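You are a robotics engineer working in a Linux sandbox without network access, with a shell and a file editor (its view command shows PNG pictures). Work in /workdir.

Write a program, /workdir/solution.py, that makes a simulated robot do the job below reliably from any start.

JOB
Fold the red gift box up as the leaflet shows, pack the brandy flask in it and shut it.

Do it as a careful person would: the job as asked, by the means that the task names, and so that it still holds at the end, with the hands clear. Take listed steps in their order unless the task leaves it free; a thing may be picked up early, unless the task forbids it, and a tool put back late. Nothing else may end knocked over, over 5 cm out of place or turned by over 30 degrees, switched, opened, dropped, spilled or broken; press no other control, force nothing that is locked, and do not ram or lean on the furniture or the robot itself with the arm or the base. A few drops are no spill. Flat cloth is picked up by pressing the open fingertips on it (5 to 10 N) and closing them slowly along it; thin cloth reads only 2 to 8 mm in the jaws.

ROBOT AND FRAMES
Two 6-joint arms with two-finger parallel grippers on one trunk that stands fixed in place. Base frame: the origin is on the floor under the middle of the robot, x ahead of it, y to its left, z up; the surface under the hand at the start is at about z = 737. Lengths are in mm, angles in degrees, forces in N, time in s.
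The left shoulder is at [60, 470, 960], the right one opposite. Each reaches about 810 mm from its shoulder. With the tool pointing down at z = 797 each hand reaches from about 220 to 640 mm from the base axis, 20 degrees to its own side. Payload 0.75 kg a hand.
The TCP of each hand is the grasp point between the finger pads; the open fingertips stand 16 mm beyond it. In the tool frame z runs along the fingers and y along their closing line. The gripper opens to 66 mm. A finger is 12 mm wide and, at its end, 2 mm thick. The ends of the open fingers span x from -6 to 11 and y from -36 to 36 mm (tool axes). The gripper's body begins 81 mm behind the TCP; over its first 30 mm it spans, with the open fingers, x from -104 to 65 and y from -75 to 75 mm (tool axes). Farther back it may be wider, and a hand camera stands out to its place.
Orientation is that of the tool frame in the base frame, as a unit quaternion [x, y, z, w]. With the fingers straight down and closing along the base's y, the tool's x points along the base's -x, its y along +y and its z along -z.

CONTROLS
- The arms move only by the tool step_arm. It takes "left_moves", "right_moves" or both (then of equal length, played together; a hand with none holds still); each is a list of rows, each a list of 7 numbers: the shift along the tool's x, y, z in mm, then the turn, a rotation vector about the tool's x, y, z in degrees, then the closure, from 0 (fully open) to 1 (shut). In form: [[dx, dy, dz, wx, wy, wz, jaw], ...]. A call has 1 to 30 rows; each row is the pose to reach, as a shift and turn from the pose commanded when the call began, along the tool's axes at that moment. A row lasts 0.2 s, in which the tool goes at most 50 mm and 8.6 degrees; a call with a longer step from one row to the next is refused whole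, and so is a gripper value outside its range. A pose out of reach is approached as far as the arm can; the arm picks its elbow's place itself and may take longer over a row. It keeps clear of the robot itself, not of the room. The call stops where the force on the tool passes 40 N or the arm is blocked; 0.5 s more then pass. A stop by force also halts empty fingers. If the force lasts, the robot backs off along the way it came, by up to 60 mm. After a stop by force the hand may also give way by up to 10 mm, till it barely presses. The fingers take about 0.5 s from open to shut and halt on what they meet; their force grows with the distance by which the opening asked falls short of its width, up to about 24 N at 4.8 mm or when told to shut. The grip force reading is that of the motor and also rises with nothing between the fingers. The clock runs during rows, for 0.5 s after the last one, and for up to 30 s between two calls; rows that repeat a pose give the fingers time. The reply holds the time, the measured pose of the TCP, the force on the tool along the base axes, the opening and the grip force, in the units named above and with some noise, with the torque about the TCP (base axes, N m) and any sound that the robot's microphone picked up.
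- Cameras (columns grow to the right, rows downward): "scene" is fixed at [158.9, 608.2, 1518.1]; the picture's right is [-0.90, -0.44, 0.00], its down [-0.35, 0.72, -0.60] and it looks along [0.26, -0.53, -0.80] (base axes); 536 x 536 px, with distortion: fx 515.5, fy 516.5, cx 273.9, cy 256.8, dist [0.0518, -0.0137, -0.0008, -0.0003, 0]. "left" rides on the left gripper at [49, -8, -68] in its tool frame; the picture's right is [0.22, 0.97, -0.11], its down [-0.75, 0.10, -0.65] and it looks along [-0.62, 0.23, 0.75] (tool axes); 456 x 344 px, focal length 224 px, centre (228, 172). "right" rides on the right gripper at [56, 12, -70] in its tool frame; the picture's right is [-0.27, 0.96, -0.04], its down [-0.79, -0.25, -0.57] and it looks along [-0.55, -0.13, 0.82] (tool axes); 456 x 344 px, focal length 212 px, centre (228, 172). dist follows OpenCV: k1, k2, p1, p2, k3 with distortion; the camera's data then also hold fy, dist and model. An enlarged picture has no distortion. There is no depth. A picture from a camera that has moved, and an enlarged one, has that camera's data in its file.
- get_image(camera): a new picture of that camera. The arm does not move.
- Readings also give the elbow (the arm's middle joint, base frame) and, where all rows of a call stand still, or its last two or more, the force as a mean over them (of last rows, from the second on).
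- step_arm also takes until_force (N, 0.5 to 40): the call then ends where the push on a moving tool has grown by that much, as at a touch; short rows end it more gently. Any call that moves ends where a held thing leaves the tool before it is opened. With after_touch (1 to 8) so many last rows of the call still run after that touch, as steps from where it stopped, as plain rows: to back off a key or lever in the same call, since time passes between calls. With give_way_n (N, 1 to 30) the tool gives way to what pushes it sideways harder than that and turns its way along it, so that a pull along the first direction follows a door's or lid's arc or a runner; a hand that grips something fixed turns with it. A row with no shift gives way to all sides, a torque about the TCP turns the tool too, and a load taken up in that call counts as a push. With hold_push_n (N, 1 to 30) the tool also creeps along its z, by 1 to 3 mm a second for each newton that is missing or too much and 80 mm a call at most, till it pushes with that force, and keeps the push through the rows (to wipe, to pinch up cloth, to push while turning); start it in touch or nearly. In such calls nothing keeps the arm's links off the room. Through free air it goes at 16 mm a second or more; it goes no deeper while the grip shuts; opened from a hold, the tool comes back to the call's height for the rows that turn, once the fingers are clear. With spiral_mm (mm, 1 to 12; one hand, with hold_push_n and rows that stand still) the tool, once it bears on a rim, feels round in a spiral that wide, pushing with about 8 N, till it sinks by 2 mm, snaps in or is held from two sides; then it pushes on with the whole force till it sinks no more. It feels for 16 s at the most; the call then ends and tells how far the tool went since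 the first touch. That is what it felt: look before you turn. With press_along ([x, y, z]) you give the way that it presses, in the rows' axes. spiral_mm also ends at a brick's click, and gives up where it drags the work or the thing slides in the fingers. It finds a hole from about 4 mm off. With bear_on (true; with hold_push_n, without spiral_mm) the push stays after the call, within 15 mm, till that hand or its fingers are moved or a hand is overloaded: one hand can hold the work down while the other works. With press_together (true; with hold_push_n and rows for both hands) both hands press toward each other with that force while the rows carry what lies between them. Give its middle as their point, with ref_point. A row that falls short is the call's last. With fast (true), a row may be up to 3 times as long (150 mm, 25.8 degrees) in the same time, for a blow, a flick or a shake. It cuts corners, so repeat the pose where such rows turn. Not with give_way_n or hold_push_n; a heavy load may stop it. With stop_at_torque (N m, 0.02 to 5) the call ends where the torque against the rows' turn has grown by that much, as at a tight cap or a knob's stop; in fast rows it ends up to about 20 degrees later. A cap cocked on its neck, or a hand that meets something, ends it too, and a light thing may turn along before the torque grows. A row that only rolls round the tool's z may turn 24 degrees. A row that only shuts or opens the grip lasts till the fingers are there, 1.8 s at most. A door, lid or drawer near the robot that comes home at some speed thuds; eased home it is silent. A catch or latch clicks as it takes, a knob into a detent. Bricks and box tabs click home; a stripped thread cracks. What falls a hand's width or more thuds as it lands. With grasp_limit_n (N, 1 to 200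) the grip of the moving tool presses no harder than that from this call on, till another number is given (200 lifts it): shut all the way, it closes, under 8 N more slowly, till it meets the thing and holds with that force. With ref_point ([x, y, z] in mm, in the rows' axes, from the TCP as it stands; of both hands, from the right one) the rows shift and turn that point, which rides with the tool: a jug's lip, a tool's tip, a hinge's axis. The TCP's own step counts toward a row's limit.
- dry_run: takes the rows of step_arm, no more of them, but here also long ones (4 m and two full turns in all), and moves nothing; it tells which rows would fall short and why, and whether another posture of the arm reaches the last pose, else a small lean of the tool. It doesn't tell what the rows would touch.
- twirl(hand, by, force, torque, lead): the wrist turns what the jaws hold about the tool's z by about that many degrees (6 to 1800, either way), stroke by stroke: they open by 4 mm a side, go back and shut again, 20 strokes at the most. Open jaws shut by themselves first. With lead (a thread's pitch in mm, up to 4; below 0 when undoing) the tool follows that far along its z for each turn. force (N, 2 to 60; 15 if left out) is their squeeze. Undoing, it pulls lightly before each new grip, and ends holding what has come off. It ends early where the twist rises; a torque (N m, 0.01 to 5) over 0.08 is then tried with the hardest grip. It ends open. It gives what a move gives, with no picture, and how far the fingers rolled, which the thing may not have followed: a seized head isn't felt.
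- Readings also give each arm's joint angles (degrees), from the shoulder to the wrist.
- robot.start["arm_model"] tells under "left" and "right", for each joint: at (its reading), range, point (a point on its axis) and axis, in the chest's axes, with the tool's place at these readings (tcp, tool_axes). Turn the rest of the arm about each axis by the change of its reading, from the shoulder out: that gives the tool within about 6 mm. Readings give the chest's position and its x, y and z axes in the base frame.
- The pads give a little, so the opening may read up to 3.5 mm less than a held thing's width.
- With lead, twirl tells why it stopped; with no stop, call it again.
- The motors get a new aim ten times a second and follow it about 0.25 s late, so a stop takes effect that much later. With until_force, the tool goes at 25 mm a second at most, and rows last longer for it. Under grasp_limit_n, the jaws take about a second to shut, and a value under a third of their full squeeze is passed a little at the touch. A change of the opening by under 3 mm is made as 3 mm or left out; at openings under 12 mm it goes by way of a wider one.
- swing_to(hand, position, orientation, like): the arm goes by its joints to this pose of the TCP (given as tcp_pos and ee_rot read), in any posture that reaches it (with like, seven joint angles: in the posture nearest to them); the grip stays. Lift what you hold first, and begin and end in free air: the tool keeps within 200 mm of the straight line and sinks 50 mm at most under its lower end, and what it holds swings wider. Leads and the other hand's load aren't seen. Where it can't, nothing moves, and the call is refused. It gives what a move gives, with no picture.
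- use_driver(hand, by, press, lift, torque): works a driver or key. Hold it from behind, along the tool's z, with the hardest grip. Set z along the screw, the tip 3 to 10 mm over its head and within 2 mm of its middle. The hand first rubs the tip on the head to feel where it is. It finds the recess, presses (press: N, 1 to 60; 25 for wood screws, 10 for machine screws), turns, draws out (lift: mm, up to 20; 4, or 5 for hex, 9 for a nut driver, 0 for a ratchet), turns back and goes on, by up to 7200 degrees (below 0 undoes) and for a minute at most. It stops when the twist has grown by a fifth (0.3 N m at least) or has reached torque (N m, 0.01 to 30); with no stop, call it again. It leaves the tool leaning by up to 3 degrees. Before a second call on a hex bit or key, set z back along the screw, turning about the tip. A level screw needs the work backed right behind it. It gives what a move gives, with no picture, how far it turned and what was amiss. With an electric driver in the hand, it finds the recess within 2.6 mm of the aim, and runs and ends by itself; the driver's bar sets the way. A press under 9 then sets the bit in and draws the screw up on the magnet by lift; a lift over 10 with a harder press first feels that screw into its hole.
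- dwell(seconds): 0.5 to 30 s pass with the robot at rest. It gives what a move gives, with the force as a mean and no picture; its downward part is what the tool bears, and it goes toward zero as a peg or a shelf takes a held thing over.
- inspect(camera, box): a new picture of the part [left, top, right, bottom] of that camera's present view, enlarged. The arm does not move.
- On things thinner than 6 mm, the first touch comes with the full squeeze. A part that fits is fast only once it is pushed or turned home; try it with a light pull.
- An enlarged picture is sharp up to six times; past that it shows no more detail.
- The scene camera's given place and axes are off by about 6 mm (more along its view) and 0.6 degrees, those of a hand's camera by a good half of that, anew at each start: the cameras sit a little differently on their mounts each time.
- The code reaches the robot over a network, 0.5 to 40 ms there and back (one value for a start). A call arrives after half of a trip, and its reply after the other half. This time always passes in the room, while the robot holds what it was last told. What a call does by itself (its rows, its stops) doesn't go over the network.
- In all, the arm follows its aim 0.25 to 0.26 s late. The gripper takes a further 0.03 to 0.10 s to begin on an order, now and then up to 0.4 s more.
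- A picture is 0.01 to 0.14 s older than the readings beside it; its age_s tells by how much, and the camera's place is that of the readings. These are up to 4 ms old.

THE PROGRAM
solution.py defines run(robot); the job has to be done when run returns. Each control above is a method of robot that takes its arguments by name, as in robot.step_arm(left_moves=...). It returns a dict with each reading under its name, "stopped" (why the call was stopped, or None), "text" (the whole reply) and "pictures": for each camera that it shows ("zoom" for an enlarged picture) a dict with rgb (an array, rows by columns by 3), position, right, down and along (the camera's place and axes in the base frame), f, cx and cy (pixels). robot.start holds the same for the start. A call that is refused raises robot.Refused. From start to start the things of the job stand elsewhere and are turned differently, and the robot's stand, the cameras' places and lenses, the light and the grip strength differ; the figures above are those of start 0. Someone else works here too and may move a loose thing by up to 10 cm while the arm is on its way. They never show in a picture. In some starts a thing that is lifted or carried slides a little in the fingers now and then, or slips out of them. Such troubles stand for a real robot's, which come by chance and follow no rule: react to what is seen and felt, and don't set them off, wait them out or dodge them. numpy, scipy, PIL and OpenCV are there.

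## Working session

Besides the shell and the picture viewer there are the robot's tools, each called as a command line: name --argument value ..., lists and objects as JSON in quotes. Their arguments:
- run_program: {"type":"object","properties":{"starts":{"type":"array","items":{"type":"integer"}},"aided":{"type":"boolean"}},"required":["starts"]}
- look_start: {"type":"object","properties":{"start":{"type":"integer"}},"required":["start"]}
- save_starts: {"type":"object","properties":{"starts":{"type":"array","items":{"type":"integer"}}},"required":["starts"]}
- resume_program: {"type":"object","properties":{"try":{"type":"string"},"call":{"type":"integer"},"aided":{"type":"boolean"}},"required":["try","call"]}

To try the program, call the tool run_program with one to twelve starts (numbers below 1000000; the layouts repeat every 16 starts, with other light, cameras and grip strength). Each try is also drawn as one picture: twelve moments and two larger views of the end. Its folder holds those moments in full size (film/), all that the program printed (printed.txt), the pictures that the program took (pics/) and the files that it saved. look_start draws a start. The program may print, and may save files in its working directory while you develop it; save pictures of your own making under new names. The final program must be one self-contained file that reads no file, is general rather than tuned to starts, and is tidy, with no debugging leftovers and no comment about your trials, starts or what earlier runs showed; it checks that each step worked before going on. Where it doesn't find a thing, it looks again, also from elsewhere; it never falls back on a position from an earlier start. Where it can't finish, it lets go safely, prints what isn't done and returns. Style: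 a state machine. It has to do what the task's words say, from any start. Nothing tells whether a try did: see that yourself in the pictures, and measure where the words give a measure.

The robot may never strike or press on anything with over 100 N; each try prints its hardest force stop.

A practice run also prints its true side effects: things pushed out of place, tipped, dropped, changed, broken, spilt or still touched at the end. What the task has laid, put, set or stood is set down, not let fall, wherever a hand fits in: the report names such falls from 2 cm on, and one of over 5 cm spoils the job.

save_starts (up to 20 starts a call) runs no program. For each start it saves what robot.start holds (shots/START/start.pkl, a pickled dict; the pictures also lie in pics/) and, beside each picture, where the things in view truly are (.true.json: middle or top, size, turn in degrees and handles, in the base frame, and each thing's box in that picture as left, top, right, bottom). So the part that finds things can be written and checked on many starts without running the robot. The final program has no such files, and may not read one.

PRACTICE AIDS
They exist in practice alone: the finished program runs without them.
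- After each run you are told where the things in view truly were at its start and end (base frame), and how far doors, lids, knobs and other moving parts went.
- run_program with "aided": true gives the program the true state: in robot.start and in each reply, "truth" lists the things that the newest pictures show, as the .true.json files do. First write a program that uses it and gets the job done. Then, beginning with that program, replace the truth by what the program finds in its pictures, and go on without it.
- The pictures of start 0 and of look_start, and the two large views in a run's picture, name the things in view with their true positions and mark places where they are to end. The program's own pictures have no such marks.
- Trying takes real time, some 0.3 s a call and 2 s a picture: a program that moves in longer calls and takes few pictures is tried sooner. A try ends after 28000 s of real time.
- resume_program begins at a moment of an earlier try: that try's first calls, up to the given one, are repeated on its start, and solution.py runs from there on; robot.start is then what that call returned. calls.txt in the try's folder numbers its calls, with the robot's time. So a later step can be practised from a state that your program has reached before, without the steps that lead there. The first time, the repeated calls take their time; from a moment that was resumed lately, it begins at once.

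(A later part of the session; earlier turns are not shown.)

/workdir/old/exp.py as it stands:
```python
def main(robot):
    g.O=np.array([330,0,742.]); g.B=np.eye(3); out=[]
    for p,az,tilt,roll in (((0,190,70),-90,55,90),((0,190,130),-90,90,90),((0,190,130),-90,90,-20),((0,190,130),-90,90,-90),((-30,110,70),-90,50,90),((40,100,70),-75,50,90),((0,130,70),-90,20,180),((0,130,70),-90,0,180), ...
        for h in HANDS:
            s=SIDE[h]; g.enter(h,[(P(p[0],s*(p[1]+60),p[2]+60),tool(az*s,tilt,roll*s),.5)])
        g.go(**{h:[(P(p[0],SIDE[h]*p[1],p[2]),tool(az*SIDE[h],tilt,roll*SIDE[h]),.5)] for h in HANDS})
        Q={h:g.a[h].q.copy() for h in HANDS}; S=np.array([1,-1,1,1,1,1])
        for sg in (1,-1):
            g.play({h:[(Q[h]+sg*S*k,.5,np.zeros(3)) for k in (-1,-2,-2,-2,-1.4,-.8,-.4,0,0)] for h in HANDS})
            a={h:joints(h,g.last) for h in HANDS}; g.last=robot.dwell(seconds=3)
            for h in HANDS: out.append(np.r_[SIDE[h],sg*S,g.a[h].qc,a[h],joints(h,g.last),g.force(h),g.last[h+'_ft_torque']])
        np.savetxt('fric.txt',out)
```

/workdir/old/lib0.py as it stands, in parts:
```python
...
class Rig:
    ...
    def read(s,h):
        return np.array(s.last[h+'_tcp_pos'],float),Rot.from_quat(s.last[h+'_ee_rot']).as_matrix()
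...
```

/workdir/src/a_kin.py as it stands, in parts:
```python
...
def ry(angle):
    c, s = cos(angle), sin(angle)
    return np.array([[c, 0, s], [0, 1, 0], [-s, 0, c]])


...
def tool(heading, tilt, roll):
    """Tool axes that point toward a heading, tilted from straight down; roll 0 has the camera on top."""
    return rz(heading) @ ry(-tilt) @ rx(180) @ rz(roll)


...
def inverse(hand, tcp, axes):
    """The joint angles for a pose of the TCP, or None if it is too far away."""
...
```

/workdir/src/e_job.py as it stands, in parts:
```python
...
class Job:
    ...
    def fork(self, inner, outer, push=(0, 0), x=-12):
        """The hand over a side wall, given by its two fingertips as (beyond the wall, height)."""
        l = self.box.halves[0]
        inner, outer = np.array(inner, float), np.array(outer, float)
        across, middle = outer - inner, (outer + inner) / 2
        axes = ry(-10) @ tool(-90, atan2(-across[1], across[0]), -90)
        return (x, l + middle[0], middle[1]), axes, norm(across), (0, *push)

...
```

```bash
cd /workdir && cat src/a_kin.py src/b_model.py src/c_motion.py
```

```text
"""Fold the gift box, pack the flask and shut the lid.

Lengths are in mm, angles in degrees, forces in N.  The box frame has X toward the lid,
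Y to the left and its origin on the table under the middle of the box's floor.
"""
from collections import namedtuple

import cv2
import numpy as np
from scipy.ndimage import map_coordinates
from scipy.optimize import least_squares
from scipy.spatial.transform import Rotation

HANDS = ('left', 'right')
SIDE = {'left': 1, 'right': -1}
OTHER = {'left': 'right', 'right': 'left'}
UP = np.array([0., 0., 1.])


class Trouble(Exception):
    """A step did not go as planned."""


# ---------------------------------------------------------------- geometry

def cos(angle):
    return np.cos(np.radians(angle))


def sin(angle):
    return np.sin(np.radians(angle))


def atan2(y, x):
    return np.degrees(np.arctan2(y, x))


def acos(x):
    return np.degrees(np.arccos(np.clip(x, -1, 1)))


def wrap(angle, period=360):
    return (np.asarray(angle) + period / 2) % period - period / 2


def norm(v):
    return np.linalg.norm(v, axis=-1)


def rx(angle):
    c, s = cos(angle), sin(angle)
    return np.array([[1, 0, 0], [0, c, -s], [0, s, c]])


def ry(angle):
    c, s = cos(angle), sin(angle)
    return np.array([[c, 0, s], [0, 1, 0], [-s, 0, c]])


def rz(angle):
    c, s = cos(angle), sin(angle)
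    return np.array([[c, -s, 0], [s, c, 0], [0, 0, 1]])


def turn_between(first, second):
    """The rotation vector, in the first frame's axes, that turns it into the second."""
    return Rotation.from_matrix(first.T @ second).as_rotvec(degrees=True)


def turn(vector):
    return Rotation.from_rotvec(vector, degrees=True).as_matrix()


def tool(heading, tilt, roll):
    """Tool axes that point toward a heading, tilted from straight down; roll 0 has the camera on top."""
    return rz(heading) @ ry(-tilt) @ rx(180) @ rz(roll)


# ---------------------------------------------------------------- the arms

UPPER_ARM = np.array([59.55, 0., 300.])
FOREARM = 300.
WRIST_TO_TCP = 199.8
TCP_TO_TIP = np.array([2., 0., 16.])
JOINT_MIN = np.array([-175., -104, 2, -175, 3, -176])
JOINT_MAX = np.array([175., 70, 178, 175, 126, 176])
SERVO_STIFFNESS = np.array([43, 265, 227, 78, 37, 10.4])      # N m / rad
SERVO_FRICTION = np.array([.31, .57, .35, .10, .14, .26])     # degrees of lag
LINK_MOMENTS = np.array([5.02, 2.49, .15])                    # N m with the link level
OPEN = 66.


def shoulder(hand):
    return np.array([60., 470. * SIDE[hand], 960.])


def chain(hand, q):
    """The TCP's place and axes, and a point on and the direction of each joint's axis."""
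    waist = rz(q[0])
    upper = waist @ ry(q[1])
    fore = upper @ ry(q[2] - 90)
    rolled = fore @ rx(q[3])
    bent = rolled @ ry(q[4])
    root = shoulder(hand)
    elbow = root + upper @ UPPER_ARM
    wrist = elbow + fore[:, 0] * FOREARM
    points = np.array([root, root, elbow, wrist, wrist, wrist])
    axes = np.array([UP, waist[:, 1], waist[:, 1], fore[:, 0], rolled[:, 1], bent[:, 0]])
    return wrist + bent[:, 0] * WRIST_TO_TCP, bent @ rx(q[5]) @ ry(90), points, axes


def forward(hand, q):
    return chain(hand, q)[:2]


def jacobian(hand, q):
    """How the fingertips move with each joint, in mm per radian."""
    tcp, axes, points, joint_axes = chain(hand, q)
    return np.cross(joint_axes, tcp + axes @ TCP_TO_TIP - points).T


def inverse(hand, tcp, axes):
    """The joint angles for a pose of the TCP, or None if it is too far away."""
    wrist = tcp - axes[:, 2] * WRIST_TO_TCP - shoulder(hand)
    span, upper = norm(wrist), norm(UPPER_ARM)
    if span > upper + FOREARM - 1:
        return None
    heading = atan2(wrist[1], wrist[0])
    slope = atan2(wrist[2], norm(wrist[:2]))
    upper_slope = slope + acos((upper ** 2 + span ** 2 - FOREARM ** 2) / (2 * upper * span))
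    fore_slope = slope - acos((FOREARM ** 2 + span ** 2 - upper ** 2) / (2 * FOREARM * span))
    lift = atan2(UPPER_ARM[2], UPPER_ARM[0]) - upper_slope
    m = (rz(heading) @ ry(-fore_slope)).T @ axes @ ry(-90)
    return np.array([heading, lift, 90 - fore_slope - lift,
                     atan2(m[1, 0], -m[2, 0]), acos(m[0, 0]), atan2(m[0, 1], m[0, 2])])


def sag(hand, q):
    """How far each joint gives under the arm's own weight."""
    _, axes, points, joint_axes = chain(hand, q)
    links = np.array([(points[2] - points[1]) / 300, (points[3] - points[2]) / 300, axes[:, 2]])
    levers = joint_axes @ np.cross(links, -UP).T
    levers[2:, 0] = levers[3:, 1] = 0
    return np.degrees(levers @ LINK_MOMENTS / SERVO_STIFFNESS)


def joint_signs(hand):
    return np.where([1, 0, 0, 1, 0, 1], -SIDE[hand], 1)


def read_joints(hand, reading):
    """The joint angles in a reading, refined by the finer reading of the TCP's place."""
    q = np.delete(np.array(reading[hand + '_joint angles'], float), 2) * joint_signs(hand)
    miss = np.array(reading[hand + '_tcp_pos']) - forward(hand, q)[0]
    q[:3] += np.degrees(np.linalg.lstsq(jacobian(hand, q)[:, :3], miss, rcond=.05)[0])
    return q


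def hand_blocks(gap):
    """Middles and half sizes of blocks that enclose the gripper, from the point between the fingertips."""
    blocks = [(-30, 30, -75, 75, 95, 120), (-106, -50, -23, 23, 112, 155), (43, 65, -20, 20, 80, 100),
              (-50, 60, -15, 15, 100, 150), (-40, 40, -40, 40, 120, 235)]
    for near, far, half in ((0, 10, 7), (10, 22, 10), (22, 40, 14), (40, 58, 19), (58, 95, 28)):
        back = gap / 2 + min(28, 1.5 + .14 * (near + 2 * far))
        blocks += [(-half, half, gap / 2, back, near, far), (-half, half, -back, -gap / 2, near, far)]
    blocks = np.array(blocks, float)
    low, high = blocks[:, ::2], blocks[:, 1::2]
    return (low + high) / 2 * [1, 1, -1], (high - low) / 2


BLOCK_GRID = np.array([(x, y, z) for x in (-1, 0, 1) for y in (-1, -.5, 0, .5, 1) for z in (-1, 0, 1)])


def hand_points(tip, axes, gap):
    middles, halves = hand_blocks(gap)
    return (middles[:, None] + halves[:, None] * BLOCK_GRID).reshape(-1, 3) @ axes.T + tip


def hand_distance(tip, axes, gap, points):
    """How far the nearest of the points is from the gripper."""
    middles, halves = hand_blocks(gap)
    out = np.abs(((points - tip) @ axes)[:, None] - middles) - halves
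    return (norm(np.maximum(out, 0)) + np.minimum(out.max(2), 0)).min()


def beam_distance(points):
    """How far the nearest of the points is from the cross beam of the robot's own frame."""
    return np.hypot(np.maximum(points[:, 0] - 178, 0), np.maximum(np.abs(points[:, 2] - 814.5) - 24.5, 0)).min()


# ---------------------------------------------------------------- the box

CARD = 3.
Panel = namedtuple('Panel', 'parent hinge outward outline')


def cut_net(length, width, height):
    """The panels of the flat blank, parents first, with outlines in the box frame."""
    l, w = length / 2, width / 2
    wall_end, ear, wall_top = l - 3.1, w - 4.2, w + height
    outer, top, inner = l + height, l + height + 6.7, l + 2 * height + 4
    lid, lid_end, wing, tuck_end = width - 2.7, l - 10.8, height - 9.8, l - 15.8
    tuck = wall_top + lid + height - 6
    ear_outline = [(w + 3.8, wall_end), (w + 3.8, wall_end + ear - 3.5), (w + 7.8, wall_end + ear),
                   (w + .63 * height, wall_end + ear), (wall_top - 3.4, wall_end + ear / 2),
                   (wall_top - 1.8, wall_end)]
    wing_shape = ((0, 0), (.012, .16), (.047, .35), (.11, .51), (.195, .68), (.42, 1), (.755, 1))
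    wing_outline = [(wall_top + 3.3 + a * lid, lid_end + b * wing) for a, b in wing_shape]
    wing_outline.append((wall_top + lid - 6.5, lid_end))
    tuck_outline = [(wall_top + lid, tuck_end)]
    tuck_outline += [(tuck - 22 + 22 * sin(a), tuck_end - 22 + 22 * cos(a)) for a in (0, 30, 60, 90)]
    front_outline = [(11 - wall_top, 2), (7.5 - wall_top, 8), (-wall_top, 11.5), (-wall_top, wall_end),
                     (-w, wall_end)]

    def whole(half):
        return half + [(x, -y) for x, y in half[::-1]]

    net = {'base': Panel(None, None, None, whole([(-w, l), (w, l)])),
           'front': Panel('base', (-w, 0), (-1, 0), whole(front_outline)),
           'back': Panel('base', (w, 0), (1, 0), whole([(w, wall_end), (wall_top, wall_end)])),
           'lid': Panel('back', (wall_top, 0), (1, 0), whole([(wall_top, lid_end), (wall_top + lid, lid_end)])),
           'tuck': Panel('lid', (wall_top + lid, 0), (1, 0), whole(tuck_outline))}
    for hand, s in SIDE.items():
        for name, parent, hinge, outline in (
                ('front ear', 'front', wall_end, [(-x, y) for x, y in ear_outline]),
                ('back ear', 'back', wall_end, ear_outline),
                ('wing', 'lid', lid_end, wing_outline),
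                ('outer', 'base', l, [(w, l), (w + 1.6, l + 6), (w + 1.6, outer), (-w - 1.6, outer),
                                      (-w - 1.6, l + 6), (-w, l)]),
                ('top', hand + ' outer', outer, [(w - 2.4, outer), (w - 2.4, top), (2.4 - w, top), (2.4 - w, outer)]),
                ('inner', hand + ' top', top, [(w - 2.4, top), (w - 5.8, inner), (5.8 - w, inner), (2.4 - w, top)])):
            net[f'{hand} {name}'] = Panel(parent, (0, s * hinge), (0, s), [(x, s * y) for x, y in outline])
    return net


def fold_net(net, angles):
    """For each panel, the turn and shift that take its flat outline to its folded place."""
    places = {}
    for name, panel in net.items():
        if panel.parent is None:
            places[name] = np.eye(3), UP * CARD / 2
            continue
        axes, shift = places[panel.parent]
        angle = angles.get(name, 0)
        fold = ry(-angle * panel.outward[0]) if panel.outward[0] else rx(angle * panel.outward[1])
        hinge = np.array([*panel.hinge, 0.])
        places[name] = axes @ fold, shift + axes @ (hinge - fold @ hinge)
    return places


Way = namedtuple('Way', 'tip axes gap push', defaults=(np.zeros(3),))


class Box:
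    """What is believed about the box: its place, its size and the angle of each crease."""

    def __init__(self, origin, yaw, size, angles=None):
        self.origin = np.array(origin, float)
        self.yaw = float(yaw)
        self.size = np.array(size, float)
        self.angles = dict(angles or {})

    def moved(self, x, y, yaw):
        return Box([x, y, self.origin[2]], yaw, self.size, self.angles)

    @property
    def halves(self):
        """Half the length, half the width and the height."""
        return self.size * [.5, .5, 1]

    def side_axes(self, hand):
        """The box's axes, mirrored so that Y points to that hand's side."""
        return rz(self.yaw) * [1, SIDE[hand], 1]

    def way(self, hand, point, axes, gap, push=(0, 0, 0)):
        """A waypoint from the terms of the left hand, mirrored for the right one."""
        side = self.side_axes(hand)
        return Way(self.origin + side @ point, side @ axes * [1, SIDE[hand], 1], gap, side @ push)

    def local(self, hand, point):
        return (point - self.origin) @ self.side_axes(hand)


# ---------------------------------------------------------------- moving

class Arm:
    """One arm: the errors of its joint readings and the state of its soft servos."""

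    def __init__(self, hand):
        self.hand = hand
        self.offsets = np.zeros(6)
        self.shift = np.zeros(3)
        self.target = None
        self.commanded = None
        self.heading = np.zeros(6)
        self.trim = np.zeros(6)
        self.push = np.zeros(3)
        self.gap = OPEN

    def pose(self, q):
        """Where the fingertips truly are at these joint readings."""
        tcp, axes = forward(self.hand, q + self.offsets)
        return tcp + axes @ TCP_TO_TIP + self.shift, axes

    def solve(self, tip, axes):
        q = inverse(self.hand, tip - axes @ TCP_TO_TIP - self.shift, axes)
        if q is None or (q - self.offsets < JOINT_MIN).any() or (q - self.offsets > JOINT_MAX).any():
            raise Trouble(f'the {self.hand} hand cannot reach {np.round(tip)}')
        return q - self.offsets

    def lead(self, previous, q, push):
        """The command that brings the joints to q and pushes, despite sag and friction."""
        self.heading = np.clip(self.heading + (q - previous) / .12, -1, 1)
        load = np.degrees(jacobian(self.hand, q + self.offsets).T @ push / 1000 / SERVO_STIFFNESS)
        return q - sag(self.hand, q) + SERVO_FRICTION * self.heading + self.trim + load


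class Rig:
    """Moves both arms along waypoints."""

    def __init__(self, robot):
        self.robot = robot
        self.reading = robot.start
        self.arms = {hand: Arm(hand) for hand in HANDS}
        self.heard = ''

    def call(self, name, **arguments):
        try:
            reply = getattr(self.robot, name)(**arguments)
        except self.robot.Refused as refusal:
            raise Trouble(f'{name} was refused: {refusal}') from refusal
        self.reading = {**self.reading, **reply}
        self.heard += reply.get('text', '')
        return reply

    def joints(self, hand):
        return read_joints(hand, self.reading)

    def gap(self, hand):
        return self.reading[hand + '_finger_gap']

    def now(self, hand):
        return Way(*self.arms[hand].pose(self.joints(hand)), self.gap(hand))

    def aim(self, hand):
        arm = self.arms[hand]
        return Way(*arm.pose(arm.target), arm.gap, arm.push)

    def wait(self, seconds):
        self.call('dwell', seconds=seconds)

    def swing(self, hand, q):
        """Go by the joints; afterwards the commanded pose is known exactly."""
        tcp, axes = forward(hand, q)
        self.call('swing_to', hand=hand, position=tcp.tolist(),
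                  orientation=Rotation.from_matrix(axes).as_quat().tolist(),
                  like=np.insert(q * joint_signs(hand), 2, 0).tolist())
        arm = self.arms[hand]
        arm.commanded, arm.target, arm.push = q, self.joints(hand), np.zeros(3)

    def play(self, paths):
        """Run equally long lists of (joints, gap, push), one for each moving hand."""
        commands = {hand: [] for hand in paths}
        previous = {hand: self.joints(hand) for hand in paths}
        last = {hand: self.arms[hand].commanded for hand in paths}
        for steps in zip(*paths.values()):
            goals, parts = {}, 1
            for hand, (q, gap, push) in zip(paths, steps):
                goals[hand] = self.arms[hand].lead(previous[hand], q, push), gap
                previous[hand] = q
                a, b = forward(hand, last[hand]), forward(hand, goals[hand][0])
                parts = max(parts, 1 + int(max(norm(a[0] - b[0]) / 45, norm(turn_between(a[1], b[1])) / 7.8)))
            for hand, (goal, gap) in goals.items():
                commands[hand] += [(q, gap) for q in np.linspace(last[hand], goal, parts + 1)[1:]]
                last[hand] = goal
        for first in range(0, max(map(len, commands.values())), 30):
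            self.send({hand: rows[first:first + 30] for hand, rows in commands.items()})
        for hand, path in paths.items():
            self.arms[hand].target, _, self.arms[hand].push = path[-1]

    def send(self, commands):
        moves = {}
        for hand, steps in commands.items():
            start, start_axes = forward(hand, self.arms[hand].commanded)
            moves[hand + '_moves'] = []
            for q, gap in steps:
                tcp, axes = forward(hand, q)
                row = np.r_[(tcp - start) @ start_axes, turn_between(start_axes, axes), np.clip(1 - gap / OPEN, 0, 1)]
                moves[hand + '_moves'].append(row.tolist())
        reply = self.call('step_arm', **moves)
        for hand, steps in commands.items():
            self.arms[hand].commanded, self.arms[hand].gap = steps[-1]
        if reply['stopped'] or 'out of reach' in reply['text']:
            for hand in commands:
                arm = self.arms[hand]
                arm.commanded = arm.target = self.joints(hand)
                arm.push = np.zeros(3)
            raise Trouble(f'a move ended early: {reply["stopped"] or "out of reach"}')

    def move(self, step, **ways):
        """Go straight from waypoint to waypoint, at most `step` mm a row; the hands keep in time."""
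        paths = {hand: [] for hand in ways}
        here = {hand: self.aim(hand) for hand in ways}
        for goals in zip(*ways.values()):
            goals = dict(zip(ways, goals))
            turns = {hand: turn_between(here[hand].axes, goals[hand].axes) for hand in ways}
            rows = 1 + int(max(max(norm(goal.tip - here[hand].tip) / step, norm(turns[hand]) / 6,
                                   norm(goal.push - here[hand].push) / 2) for hand, goal in goals.items()) - 1e-6)
            for hand, goal in goals.items():
                start = here[hand]
                for t in np.arange(1, rows + 1) / rows:
                    q = self.arms[hand].solve(start.tip + (goal.tip - start.tip) * t, start.axes @ turn(turns[hand] * t))
                    paths[hand].append((q, start.gap + (goal.gap - start.gap) * t,
                                        start.push + (goal.push - start.push) * t))
            here = goals
        self.play(paths)

    def go(self, hand, ways, step=10):
        self.move(step, **{hand: ways})

    def grip(self, hand, *gaps):
        """Work the fingers with the arm at rest."""
        self.send({hand: [(self.arms[hand].commanded, gap) for gap in gaps]})

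    def travel(self, **goals):
        """Go through free air, evenly in the joints."""
        ends = {hand: self.arms[hand].solve(goal.tip, goal.axes) for hand, goal in goals.items()}
        rows = 2 + int(max(np.max(np.abs(q - self.arms[hand].target) / [4, 4, 4, 7, 7, 7]) for hand, q in ends.items()))
        for hand in goals:
            self.arms[hand].trim = np.zeros(6)
        self.play({hand: [(q, goals[hand].gap, np.zeros(3)) for q in np.linspace(self.arms[hand].target, end, rows)[1:]]
                   for hand, end in ends.items()})

    def settle(self, hand):
        """In free air, take out what is left between the target and the reading."""
        arm = self.arms[hand]
        for attempt in range(3):
            if norm(self.now(hand).tip - self.aim(hand).tip) < 1.2:
                break
            if attempt:
                arm.trim = np.clip(arm.trim + .7 * (arm.target - self.joints(hand)), -1.5, 1.5)
            self.play({hand: [(arm.target, arm.gap, arm.push)]})
```

```bash
cd /workdir && cat src/e_job.py dev.py exp.py
```

```text
# ---------------------------------------------------------------- the job

GRIP_X = 25.          # where along the side flaps the hands take the blank
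SET_TIME = 6.         # how long a crease is held so that it keeps its fold


def lower_finger(axes, gap):
    """From the lower fingertip to the point between the fingertips."""
    return axes[:, 1] * np.sign(axes[2, 1]) * gap / 2


def from_side(tilt):
    """The tool pointing in from its own side, with one finger over the other."""
    return tool(-90, tilt, 90)


class Job:
    def __init__(self, robot):
        self.rig = Rig(robot)
        self.box = None

    # ------------------------------------------------------------ small moves

    def go(self, hand, ways, step=10):
        self.rig.go(hand, [self.box.way(hand, *way) for way in ways], step)

    def go_both(self, ways, step=10):
        self.rig.move(step, **{hand: [self.box.way(hand, *way) for way in ways] for hand in HANDS})

    def ready(self, hand, axes, gap, point=(0, 230, 130)):
        self.rig.travel(**{hand: self.box.way(hand, point, axes, gap)})

    def withdraw(self, hand, *shifts, gap=None):
        """Stop pushing, then back away by each shift in turn."""
        aim = self.rig.aim(hand)
        tips = self.rig.now(hand).tip + np.cumsum([(0, 0, 0), *shifts], 0) @ self.box.side_axes(hand).T
        self.rig.go(hand, [Way(tip, aim.axes, aim.gap if gap is None else gap) for tip in tips], 15)

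    def lower_tip(self, hand):
        now = self.rig.now(hand)
        return self.box.local(hand, now.tip - lower_finger(now.axes, now.gap))

    def press_down(self, hand, x, y):
        axes = tool(-90, 45, 0)
        self.ready(hand, axes, 60, (x, y + 80, 110))
        self.go(hand, [((x, y, 18), axes, 60)], 15)
        self.go(hand, [((x, y, 7), axes, 60), ((x, y, 7), axes, 60, (0, 0, -20))], 4)

    def spatula(self, reach, height, tilt=55, inward=0., upward=0.):
        """The open hand with its lower fingertip `reach` beyond the crease of the flat inner wall."""
        l, _, h = self.box.halves
        axes = from_side(tilt)
        return [GRIP_X, l + h + 4 + reach, height] + lower_finger(axes, OPEN), axes, OPEN, (0, -inward, upward)

    def flap_grip(self, angle, gap=0., lift=0.):
        """The hand on the inner wall of a side flap that is bent up by the angle."""
        l, _, h = self.box.halves
        axes = from_side(90 - angle)
        point = [GRIP_X, l + (h + 4) * cos(angle / 5) + 16 * cos(angle),
                 CARD / 2 + (h + 4) * sin(angle / 5) + 16 * sin(angle) + lift]
        return point + lower_finger(axes, max(gap - CARD, 0)), axes, gap

    def rolled_grip(self, roll, height):
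        l, _, h = self.box.halves
        return (GRIP_X, l + h + 20, height), ry(roll) @ from_side(90), 0

    def scoop(self, hand):
        """Bend a side flap's end up by its edge until the lower finger slides under it."""
        edge = self.box.size[2]

        def arc(angle, along, across=0., radius=edge):
            return self.spatula(radius * cos(angle), 1 + radius * sin(angle), 55,
                                along * cos(angle) + across * sin(angle), across * cos(angle) - along * sin(angle))

        point, axes, gap, _ = self.spatula(edge + 10, 100)
        self.ready(hand, axes, gap, point)
        self.go(hand, [self.spatula(edge + 8, 12)], 12)
        self.rig.settle(hand)
        for bend in (32, 32, 40, 40, None):
            self.go(hand, [self.spatula(edge + 6, 1), self.spatula(edge + 6, 1, upward=-2),
                           self.spatula(edge, 1, inward=4, upward=-1), self.spatula(edge - 3, 1, inward=4)], 3)
            if self.lower_tip(hand)[1] < self.box.halves[0] + 2 * edge - 4:
                return
            if bend:
                self.go(hand, [arc(a, 8, min(2.5, a / 6)) for a in np.linspace(0, bend, 9)] + [arc(bend, 8, 2)] * 4, 4)
                self.go(hand, [arc(bend, 0), arc(bend, 0, 0, edge + 10), self.spatula(edge + 8, 8)], 6)
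        raise Trouble(f'the {hand} hand did not get under the side flap')

    def pinch_flap(self, hand):
        self.go(hand, [self.spatula(30, 3), self.spatula(18, 6, 52), self.flap_grip(42, OPEN)], 4)
        self.go(hand, [self.flap_grip(42, gap) for gap in (50, 35, 20, 8, 0, 0, 0)])

    def flap_release(self):
        edge = self.box.size[2]
        return ([self.flap_grip(42, gap) for gap in (12, 25, 40, 55, OPEN)]
                + [self.spatula(25, 5, 48), self.spatula(edge + 15, 5, 48), self.spatula(edge + 25, 80, 48)])

    def slide_blank(self, hand, x, y, yaw):
        start = np.r_[self.box.origin[:2], self.box.yaw]
        places = [self.box.moved(*place) for place in np.linspace(start, [x, y, yaw], 8)]
        self.rig.go(hand, [place.way(hand, *self.flap_grip(42, lift=6)) for place in places], 12)
        self.box = places[-1]
        self.go(hand, [self.flap_grip(42)] + self.flap_release())

    def wall_grip(self, angle, gap=0., lift=0., press=0.):
        """The hand astride the front wall, which stands at the angle."""
        _, w, h = self.box.halves
        lean = ry(angle - 90)
        return [-w, 45, CARD / 2 + lift] + lean @ [0, 0, h - 30], lean @ tool(-90, 30, 180), gap, (0, 0, -press)

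    def take_front_wall(self, hand):
        angle = np.clip(self.box.angles['front'], 85, 90)
        point, axes, _, _ = self.wall_grip(angle)
        point = point + [-.5 * self.box.size[2] * sin(angle - self.box.angles['front']), 0, 0]
        self.ready(hand, axes, OPEN, point + [0, 130, 130])
        self.go(hand, [(point + [0, 30, 70], axes, OPEN), (point + [-8, 0, 35], axes, OPEN), (point, axes, OPEN)], 15)
        self.rig.grip(hand, 55, 45, 35, 25, 15, 0, 0)
        self.go(hand, [self.wall_grip(angle)], 5)

    def wipe_ear(self, hand, end):
        """Fold the front (end -1) or back (end 1) ear far in, so that it springs back to a right angle."""
        l, w, _ = self.box.halves
        axes = tool(-97 if end < 0 else -73, 50, 90)

        def at(angle, push=0., out=0., up=0.):
            point = [end * (w - 32 * sin(angle) + 7 * cos(angle)), l - 3.1 + 32 * cos(angle) + 3 * sin(angle) + out, 16 + up]
            return point, axes, 0, (-end * push * cos(angle), -push * sin(angle), 0)

        self.ready(hand, axes, 0)
        self.go(hand, [at(-22, 0, 50, 40), at(-22)], 15)
        self.go(hand, [at(a, 1.2) for a in np.linspace(-10, 145 if end < 0 else 160, 17)], 6)
        self.rig.wait(SET_TIME)
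        self.note('held')
        self.go(hand, [at(a) for a in range(150, 59, -15)] + [at(60, 0, 70, 70)], 8)

    def fork(self, inner, outer, push=(0, 0), x=-12):
        """The hand over a side wall, given by its two fingertips as (beyond the wall, height)."""
        l = self.box.halves[0]
        inner, outer = np.array(inner, float), np.array(outer, float)
        across, middle = outer - inner, (outer + inner) / 2
        axes = ry(-10) @ tool(-90, atan2(-across[1], across[0]), -90)
        return (x, l + middle[0], middle[1]), axes, norm(across), (0, *push)

    def raise_side(self, hand):
        h = self.box.size[2]

        def under(y, z, tilt, push=(0, 0)):
            return [0, self.box.halves[0] + y, z] + lower_finger(from_side(tilt), OPEN), from_side(tilt), OPEN, (0, *push)

        def arc(angle, push):
            return under(32 * cos(angle) + 1.5 * sin(angle), 2 + 32 * sin(angle), 55 - angle / 6,
                         (-push * sin(angle), push * cos(angle)))

        point, axes, gap, _ = under(2 * h + 20, 90, 55)
        self.ready(hand, axes, gap, point)
        self.go(hand, [under(2 * h + 14, 10, 55)], 15)
        self.go(hand, [under(2 * h + 10, 2, 55, (0, -1)), under(h + 20, 2, 55), under(34, 2, 55, (-1, 0))], 5)
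        self.note('under')
        self.go(hand, [arc(a, 3) for a in range(15, 96, 10)], 5)
        self.rig.wait(SET_TIME)
        self.snap('raised')
        self.go(hand, [arc(a, 0) for a in (80, 65, 50)] + [under(150, 75, 42)], 8)

    def roll_side(self, hand):
        h = self.box.size[2]
        point, axes, gap, _ = self.fork((120, h + 60), (180, h + 36))
        self.ready(hand, axes, gap, point)
        self.go(hand, [self.fork((70, h + 22), (130, h - 2)), self.fork((-5, h + 25), (50, h + 3), (-1.5, 0))], 8)
        self.note('k1')
        self.go(hand, [self.fork((-25, h + 15), (22, h - 4), (-1.5, -1)), self.fork((-33, h + 3), (10, h - 14), (-2, -2))], 5)
        self.snap('k3',cam='right')
        self.go(hand, [self.fork((-33, h - 15), (2, h - 25), (-2, -3))], 5)
        self.note('k4')
        self.go(hand, [self.fork((-30, h - 32), (2, h - 34), (-2, -3))], 5)
        self.snap('k5',cam='left')
        self.go(hand, [self.fork((-y, h - 33), (2, h - 33), (-1, -3)) for y in (26,22,18)], 5)
        self.note('k6')
        self.rig.grip(hand, 14, 0, 0, 0)
        self.snap('squeezed',cam='left')
        self.rig.grip(hand, 20, 30, 30)
        self.note('opened')
        self.withdraw(hand, (0, 0, 50), (0, 80, 50))


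# ---- development hooks
import pickle, base64, traceback
np.set_printoptions(precision=1,suppress=True,linewidth=200)
LOG=open('log.txt','w')
def log(*a): print(*a,file=LOG,flush=True)
TRUTH={'front wall':'front','back wall':'back','lid':'lid','tuck flap':'tuck'}
for _h in HANDS: TRUTH.update({f'{_h} {a}':f'{_h} {b}' for a,b in (('front ear','front ear'),('back ear','back ear'),('lid wing','wing'),('outer wall','outer'),('wall top','top'),('inner wall','inner'))})
def _project(c,P):
    d=np.atleast_2d(P)-c['position']; z=d@c['along']
    return np.column_stack([c['cx']+c['f']*(d@c['right'])/z,c['cy']+c['f']*(d@c['down'])/z])
class Counting:
    def __init__(s,r,n=0): s.r=r; s.n=n; s.start=r.start; s.Refused=r.Refused
    def __getattr__(s,k):
        def f(**a):
            s.n+=1; rep=getattr(s.r,k)(**a)
            ex=[l[:170] for l in rep['text'].split('\n') if l and not l.startswith(('left_','right_','chest','time','left joints','right joints'))]
            if ex and k not in('get_image','inspect'): log('  TEXT',s.n,ex)
            return rep
        return f
class Dev(Job):
    shots=[]
    def truth(s):
        T={t['name'].replace('red gift box','').strip():t for t in s.rig.reading.get('truth',[])}
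        return T,{TRUTH[n]:t['now'] for n,t in T.items() if n in TRUTH}
    def sync(s):
        T,A=s.truth(); s.box.angles.update(A)
        if '' in T: s.box=s.box.moved(*T['']['centre'][:2],T['']['yaw']+90)
    def note(s,tag):
        T,A=s.truth(); b=T.get('',{}); ab=lambda n:''.join(w[0] for w in n.split()) if ' ' in n else n
        log(tag,'|',' '.join(f"{ab(n)}={a:.0f}" for n,a in sorted(A.items()) if abs(a)>1.5),'| box',*[int(v) for v in b.get('centre',[])],b and int(b['yaw']+90),b.get('tilt'),
            '|',*[h[0]+" "+",".join(f"{v:.0f}" for v in (s.rig.now(h).tip-s.rig.aim(h).tip)@s.box.side_axes(h))+f" g{s.rig.gap(h):.0f}" for h in HANDS])
    def snap(s,tag,P=(0,0,50),r=170,cam=None):
        if cam: im=s.rig.call('get_image',camera=cam)['pictures'][cam]['rgb']
        else:
            P=s.box.origin+rz(s.box.yaw)@P; u=_project(s.cam,P)[0]; k=r*s.cam['f']/norm(P-s.cam['position'])
            im=s.rig.call('inspect',camera='scene',box=[int(max(0,u[0]-k)),int(max(0,u[1]-k*.8)),int(min(536,u[0]+k)),int(min(536,u[1]+k*.8))])['pictures']['zoom']['rgb']
        k=400/im.shape[1]; im=cv2.resize(im[...,::-1],None,fx=k,fy=k,interpolation=cv2.INTER_AREA)[:320]; o=np.zeros((320,400,3),'uint8'); o[:im.shape[0],:im.shape[1]]=(255*(im/255)**.8)
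        cv2.putText(o,tag,(4,16),0,.55,(255,0,0),2); s.shots.append(o); s.note(tag)
        S=s.shots+[o*0]*(-len(s.shots)%4); cv2.imwrite('sheet.png',np.vstack([np.hstack(S[i:i+4]) for i in range(0,len(S),4)]))
    def mark(s,name):
        d={k:v for k,v in s.__dict__.items() if k not in('rig','box')}
        pickle.dump((s.rig.robot.n,d,s.box.__dict__,{h:a.__dict__ for h,a in s.rig.arms.items()}),open(f'mark_{name}.pkl','wb')); log('MARK',name,s.rig.robot.n)
    def begin(s):
        s.cam={k:v for k,v in s.rig.robot.start['pictures']['scene'].items() if k!='rgb'}; a=s.rig.arms
        a['left'].offsets[:]=[1.05,-.37,.15,-2.95,1.16,-3.55]; a['left'].shift[:]=[3.5,1,-1.9]
        a['right'].offsets[:]=[-2.22,-.08,-.05,6.37,.85,-4.6]; a['right'].shift[:]=[.7,-4.5,.4]
        s.box=Box([386,-28,742],-14.1,(188,98,45.2))
        for h in HANDS: s.rig.swing(h,np.array([-SIDE[h]*15,-15,105,0,90,0.]))
def run(robot):
    j=Dev(Counting(robot)); steps=STEPS
    if RESUME:
        j.rig.robot.n,d,b,arms=pickle.loads(base64.b64decode(RESUME[1])); j.__dict__.update(d); j.box=Box(**b)
        for h in HANDS: j.rig.arms[h].__dict__.update(arms[h])
        steps=steps[[f.__name__ for f in steps].index(RESUME[0])+1:]
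    else: j.begin()
    try:
        for f in steps: f(j); j.mark(f.__name__)
    except Exception: log(traceback.format_exc()[-500:])
def flask(j,p,yaw,q,yaw2):
    h='right'; T=lambda p,y,dz,g:Way(np.array(p)+UP*dz,tool(wrap(y,180),0,180),g)
    j.rig.travel(right=T(p,yaw,80,66)); j.rig.go(h,[T(p,yaw,25,66)]); j.rig.settle(h); j.rig.go(h,[T(p,yaw,-8,66)]+[T(p,yaw,-8,0)]*5+[T(p,yaw,40,0),T(q,yaw2,40,0),T(q,yaw2,-7,0)]+[T(q,yaw2,-7,66)]*4+[T(q,yaw2,100,66)],15)
def park(j): flask(j,[417,-240,755],-163,[500,-330,755],17)
def carry(j):
    j.press_down('right',GRIP_X,0); j.scoop('left'); j.pinch_flap('left'); j.note('pinch'); j.withdraw('right',(0,80,100)); j.slide_blank('left',335,0,0); j.sync(); j.note('carried')
def grips(j):
    j.ready('right',from_side(55),OPEN)
    j.press_down('left',GRIP_X,0); j.scoop('right'); j.pinch_flap('right'); j.withdraw('left',(0,80,100)); j.sync()
    H=j.box.size[2]; j.ready('left',from_side(55),OPEN); j.go('left',[j.spatula(H+15,40),j.spatula(H+10,4)]); j.pinch_flap('left'); j.note('both')
def walls(j):
    R=lambda *a:j.go_both([j.rolled_grip(*x) for x in a],12)
    j.go_both([j.flap_grip(42*(1-t),lift=100*t) for t in np.linspace(.1,1,10)],12); j.note('up')
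    R((0,100),(-20,100),(-45,100),(-60,88),(-70,82),(-80,76)); j.rig.wait(5); j.note('front')
    R((-75,110),(-45,110),(0,100),(30,118),(60,118),(90,118),(120,118),(150,100),(176,92)); j.rig.wait(8); j.snap('back')
    R((150,100),(120,118),(60,118),(0,100))
    j.go_both([j.flap_grip(42*(1-t),lift=100*t) for t in np.linspace(1,0,11)],12); j.go_both(j.flap_release()); j.snap('lid',(60,0,170),40); j.snap('down'); j.box.angles['front']=46; j.sync()
def hold1(j):
    h='right'; j.take_front_wall(h); j.snap('taken',cam=h)
    j.go(h,[j.wall_grip(a,press=3) for a in (80,90,100,108)]); j.rig.wait(4); j.note('108'); j.go(h,[j.wall_grip(90,press=3),j.wall_grip(90,press=10)]); j.snap('hold'); j.sync()
def ears1(j):
    j.wipe_ear('left',-1); j.snap('fe',cam='left'); j.sync(); j.wipe_ear('left',1); j.snap('be',cam='left'); j.snap('ears'); j.sync()
STEPS=[park,carry,grips,walls,hold1,ears1]
def raise1(j): j.raise_side('left'); j.sync(); j.note('back off')
def roll1(j): j.roll_side('left'); j.snap('done',cam='left'); j.snap('done',(0,80,30),80)
STEPS+=[raise1,roll1]
```

```bash
cd /workdir && cat fake.py mk.py show.sh design.py; ls runs | tail -8; cat runs/029_start1/log.txt | tail -20
```

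```text
"""offline dry run of a dev solution.py: checks reach, beam, table and hand-hand clearance"""
import runpy,pickle,os
G=runpy.run_path('solution.py',run_name='x')['run'].__globals__; globals().update({k:v for k,v in G.items() if k[:2]!='__'})
class Fake:
    class Refused(Exception): pass
    def __init__(s): s.start=pickle.load(open('/workdir/shots/1/start.pkl','rb'))
    def any(s,**k): return {'text':'time','stopped':None,'truth':[],'pictures':{**s.start['pictures'],'zoom':s.start['pictures']['scene']}}
    inspect=dwell=get_image=step_arm=swing_to=any
Rig.joints=lambda g,h:g.arms[h].target if g.arms[h].target is not None else np.array([-SIDE[h]*15,-15,105,0,90,0.])
Rig.gap=lambda g,h:max(2,g.arms[h].gap)
Job.lower_tip=lambda j,h:np.zeros(3)
play=Rig.play
def checked(g,paths):
    worst={}; up=lambda k,v:worst.__setitem__(k,min(worst.get(k,1e9),v))
    for i in range(max(map(len,paths.values()))):
        A={}
        for h in HANDS:
            q,gap=paths[h][i][:2] if h in paths else (g.arms[h].target,g.arms[h].gap); A[h]=(*g.arms[h].pose(q),gap); P=hand_points(*A[h])
            up(h[0]+'table',P[:225,2].min()-742); up(h[0]+'beam',beam_distance(P)); up(h[0]+'q4',q[4]-4); up(h[0]+'reach',515-norm(chain(h,q)[2][3]-shoulder(h)))
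        up('hands',min(hand_distance(*A[a],hand_points(*A[b])) for a,b in (HANDS,HANDS[::-1])))
    bad={k:round(v) for k,v in worst.items() if v<8}
    if bad: log('!!',bad)
    play(g,paths)
Rig.play=checked; Dev.note=lambda j,t:log(t); Dev.mark=lambda j,t:log('#'+t)
os.chdir('/tmp'); run(Fake()); print(' ; '.join(open('/workdir/log.txt').read().split('\n')))
"""python mk.py            -> final build
python mk.py dev [RUNDIR mark] -> with dev.py + exp.py, optionally resuming after a mark"""
import sys,glob,base64,pickle
s=''.join(open(f).read() for f in sorted(glob.glob('src/*.py')))
if len(sys.argv)>1:
    r=None
    if len(sys.argv)>2:
        d=glob.glob(f'runs/{sys.argv[2]}*')[0]; b=open(f'{d}/mark_{sys.argv[3]}.pkl','rb').read(); r=(sys.argv[3],base64.b64encode(b).decode()); print('resume',d,'call',pickle.loads(b)[0])
    s+=open('dev.py').read()+open('exp.py').read()+f'RESUME={r!r}\n'
open('solution.py','w').write(s.rstrip()+'\n')
rm -f dbg/sheet.png; d=$(ls -d runs/* | tail -1); echo $d; cat $d/log.txt | tail -${1:-60}; cp $d/sheet.png dbg/sheet.png 2>/dev/null
"""offline helper: clearance of a hand against the box, in the box frame (left hand)"""
from kin import *
exec(open('model.py').read())
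import itertools
c=lambda a:np.cos(np.radians(a)); sn=lambda a:np.sin(np.radians(a))
def tool(az,tilt,roll=0): return rz(az)@frame([sn(tilt),0,-c(tilt)],[c(tilt),0,sn(tilt)])@rz(roll)
def cloud(dims):
    N=net(*dims); C={}
    for n,(_,_,_,poly) in N.items():
        p=np.array(poly,'float32'); lo,hi=p.min(0),p.max(0)
        G=[(x,y) for x in np.arange(lo[0],hi[0],12) for y in np.arange(lo[1],hi[1],12) if cv2.pointPolygonTest(p,(float(x),float(y)),False)>0]
        G+=[a+(b-a)*t for a,b in zip(p,np.roll(p,-1,0)) for t in np.arange(0,1,6/max(6,np.linalg.norm(b-a)))]
        C[n]=np.c_[np.array(G),np.zeros(len(G))]
    return N,C
DIMS=[(176,111,54),(194,93,45)]; CL={d:cloud(d) for d in DIMS}
def check(path,O=(340,0,742),dims=DIMS):
    """path(dims) yields (p,R,gap,angles,touch)"""
    out={}
    def up(k,v): out[k]=min(out.get(k,99),v)
    for d in dims:
        N,C=CL[d]
        for p,R,gap,ang,touch in path(*d):
            T=fold(N,ang); m,r=hand_boxes(gap)
            for n in C:
                if n=='base' or n.startswith('right'): continue
                P=C[n]@T[n][0].T+T[n][1]; D=np.abs(((P-p)@R)[:,None]-m)-r
                D=(np.linalg.norm(np.maximum(D,0),axis=2)+np.minimum(D.max(2),0)).min(0)
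                if n in touch: D=np.r_[D[:5],D[11:]+5]
                up(n,D.min())
            Hp=hand_points(p,R,gap)+O; up('table',Hp[:225,2].min()-O[2]); up('beam',np.hypot(np.maximum(Hp[:,0]-178,0),np.maximum(abs(Hp[:,2]-814.5)-24.5,0)).min())
            up('reach',(510-np.linalg.norm(p+O-R[:,2]*216-shoulder('left')))/2); q=ik('left',p+O-R[:,2]*16,R); up('q4',-99 if q is None else abs(q[4])-8); up('ymin',Hp[:,1].min()+10)
    return out
def best(make,*grids,n=6):
    res=[]
    for a in itertools.product(*grids):
        o=check(make(*a)); k=sorted(o,key=o.get)[:3]; res.append((-o[k[0]],a,[(x,round(o[x])) for x in k]))
    for r in sorted(res)[:n]: print(r[1:])
023_start1
024_start1
025_start1
026_start1
026_start14
027_start1
028_start1
029_start1
under | back=74 front=86 lbe=89 lfe=101 li=12 lo=12 lt=5 ri=10 | box 346 -10 744 0 0 | l -0,1,1 g66 r 4,-4,11 g3
raised | back=74 front=87 lbe=93 lfe=108 li=10 lo=91 | box 346 -10 744 0 0 | l -2,2,0 g66 r 4,-3,11 g3
back off | back=74 front=86 lfe=101 li=10 ri=10 | box 346 -10 744 0 0 | l 1,1,-0 g66 r 4,-3,11 g3
MARK raise1 89
ig.travel(**{hand: self.box.way(hand, point, axes, gap)})
    ~~~~~~~~~~~~~~~^^^^^^^^^^^^^^^^^^^^^^^^^^^^^^^^^^^^^^^^^^^^^^^^
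  File "solution.py", line 427, in travel
    ends = {hand: self.arms[hand].solve(goal.tip, goal.axes) for hand, goal in goals.items()}
                  ~~~~~~~~~~~~~~~~~~~~~^^^^^^^^^^^^^^^^^^^^^
  File "solution.py", line 308, in solve
    raise Trouble(f'the {self.hand} hand cannot reach {np.round(tip)}')
<run_path>.Trouble: the left hand cannot reach [334. 234. 835.]
```

View /workdir/dbg/sheet.png

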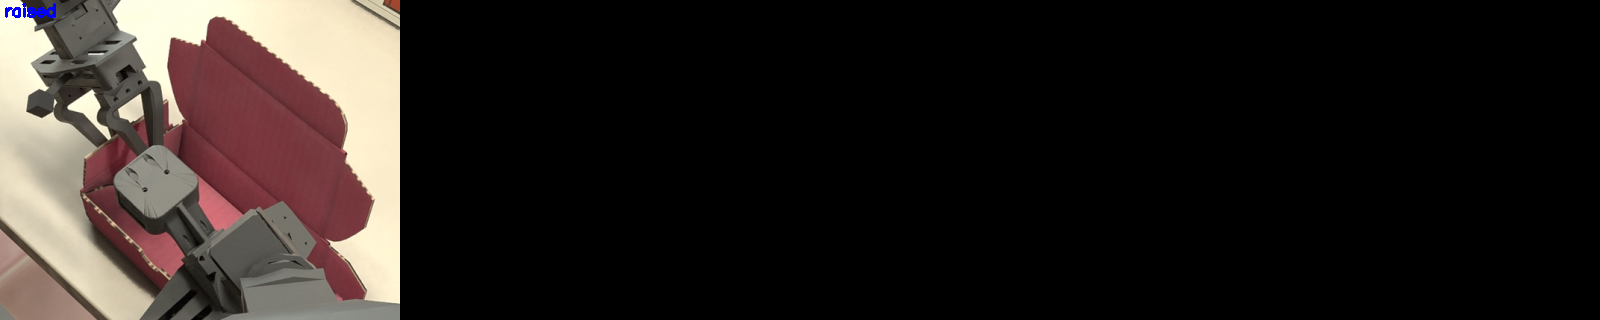

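```bash
cd /workdir && cat > /tmp/q.py <<'E'
exec(open('src/a_kin.py').read())
np.set_printoptions(precision=0,suppress=True,linewidth=200)
import pickle
st=pickle.load(open('shots/1/start.pkl','rb'))
print([j['range'] for j in st['arm_model']['left']['joints']] if 'joints' in st['arm_model']['left'] else st['arm_model']['left'])
for roll in (-90,90):
  for lean in (0,-10,-20):
    for tilt in (0,10,20,30,45):
        o=[]
        for y in (70,130,200):
            R=ry(lean)@tool(-90,tilt,roll); q=inverse('left',np.array([330,y,742+60.])-R[:,2]*16,R); o.append(q[3:])
        print(roll,lean,tilt,*o)
E
python /tmp/q.py
```

```text
{'at': [53.19, 23.11, 0.0, 66.87, 0.08, 91.46, 52.9], 'range': [[-175.0, 175.0], [-104.0, 70.0], [0.0, 0.0], [2.0, 178.0], [-175.0, 175.0], [-105.0, 126.0], [-175.0, 175.0]], 'point': [[60.0, 470.0, -48.1], [60.0, 470.0, 0.0], [60.0, 470.0, 0.0], [163.4, 331.9, 252.6], [283.2, 171.8, 252.6], [343.1, 91.7, 252.7], [341.4, 93.7, 148.0]], 'axis': [[0.0, 0.0, -1.0], [0.8006, 0.5992, 0.0], [0.0, 0.0, 0.0], [0.8006, 0.5992, 0.0], [-0.5992, 0.8006, -0.0005], [0.8006, 0.5992, -0.0014], [0.0162, -0.0192, 0.9997]], 'slides': [False, False, False, False, False, False, False], 'tcp': [340.0, 95.5, 53.0], 'tool_axes': [[-0.9999, 0.0042, 0.0155], [0.0045, 0.9998, 0.0192], [-0.0154, 0.0192, -0.9997]]}
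-90 0 0 [ -0.  60. 124.] [ -0.  53. 128.] [ -0.  48. 135.]
-90 0 10 [ -8.  47. 132.] [-10.  42. 139.] [-12.  39. 148.]
-90 0 20 [-22.  36. 146.] [-26.  34. 156.] [-31.  32. 169.]
-90 0 30 [-44.  29. 169.] [ -51.   29. -178.] [ -55.   31. -164.]
-90 0 45 [ -87.   31. -145.] [ -88.   36. -137.] [ -84.   41. -130.]
-90 -10 0 [ 11.  52. 114.] [ 12.  45. 116.] [ 12.  39. 122.]
-90 -10 10 [  5.  38. 120.] [  3.  33. 126.] [ -0.  27. 136.]
-90 -10 20 [ -9.  25. 135.] [-17.  21. 147.] [-29.  19. 167.]
-90 -10 30 [-44.  17. 171.] [ -60.   17. -167.] [ -70.   20. -147.]
-90 -10 45 [-106.   25. -123.] [-106.   30. -115.] [-100.   36. -110.]
-90 -20 0 [ 25.  47. 100.] [ 28.  40. 100.] [ 31.  32. 101.]
-90 -20 10 [ 24.  32. 102.] [ 26.  25. 103.] [ 27.  19. 108.]
-90 -20 20 [ 19.  17. 108.] [ 16.  11. 116.] [-12.   6. 151.]
-90 -20 30 [-43.   4. 173.] [-106.    7. -119.] [-113.   13. -103.]
-90 -20 45 [-134.   23.  -91.] [-130.   29.  -88.] [-120.   36.  -86.]
90 0 0 [ -0.  60. -56.] [ -0.  53. -52.] [ -0.  48. -45.]
90 0 10 [ -8.  47. -48.] [-10.  42. -41.] [-12.  39. -32.]
90 0 20 [-22.  36. -34.] [-26.  34. -24.] [-31.  32. -11.]
90 0 30 [-44.  29. -11.] [-51.  29.   2.] [-55.  31.  16.]
90 0 45 [-87.  31.  35.] [-88.  36.  43.] [-84.  41.  50.]
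90 -10 0 [ 11.  52. -66.] [ 12.  45. -64.] [ 12.  39. -58.]
90 -10 10 [  5.  38. -60.] [  3.  33. -54.] [ -0.  27. -44.]
90 -10 20 [ -9.  25. -45.] [-17.  21. -33.] [-29.  19. -13.]
90 -10 30 [-44.  17.  -9.] [-60.  17.  13.] [-70.  20.  33.]
90 -10 45 [-106.   25.   57.] [-106.   30.   65.] [-100.   36.   70.]
90 -20 0 [ 25.  47. -80.] [ 28.  40. -80.] [ 31.  32. -79.]
90 -20 10 [ 24.  32. -78.] [ 26.  25. -77.] [ 27.  19. -72.]
90 -20 20 [ 19.  17. -72.] [ 16.  11. -64.] [-12.   6. -29.]
90 -20 30 [-43.   4.  -7.] [-106.    7.   61.] [-113.   13.   77.]
90 -20 45 [-134.   23.   89.] [-130.   29.   92.] [-120.   36.   94.]
```

```bash
cd /workdir && python - <<'E'
s=open('src/e_job.py').read()
s=s.replace("self.fork((120, h + 60), (180, h + 36))","self.fork((110, h + 60), (170, h + 52))").replace("self.fork((70, h + 22), (130, h - 2))","self.fork((75, h + 22), (135, h + 8))")
open('src/e_job.py','w').write(s)
E
python mk.py dev 029 raise1 && python fake.py
```

```text
resume runs/029_start1 call 89
k1 ; k3 ; k4 ; k5 ; k6 ; squeezed ; opened ; done ; done ; #roll1 ; 
```

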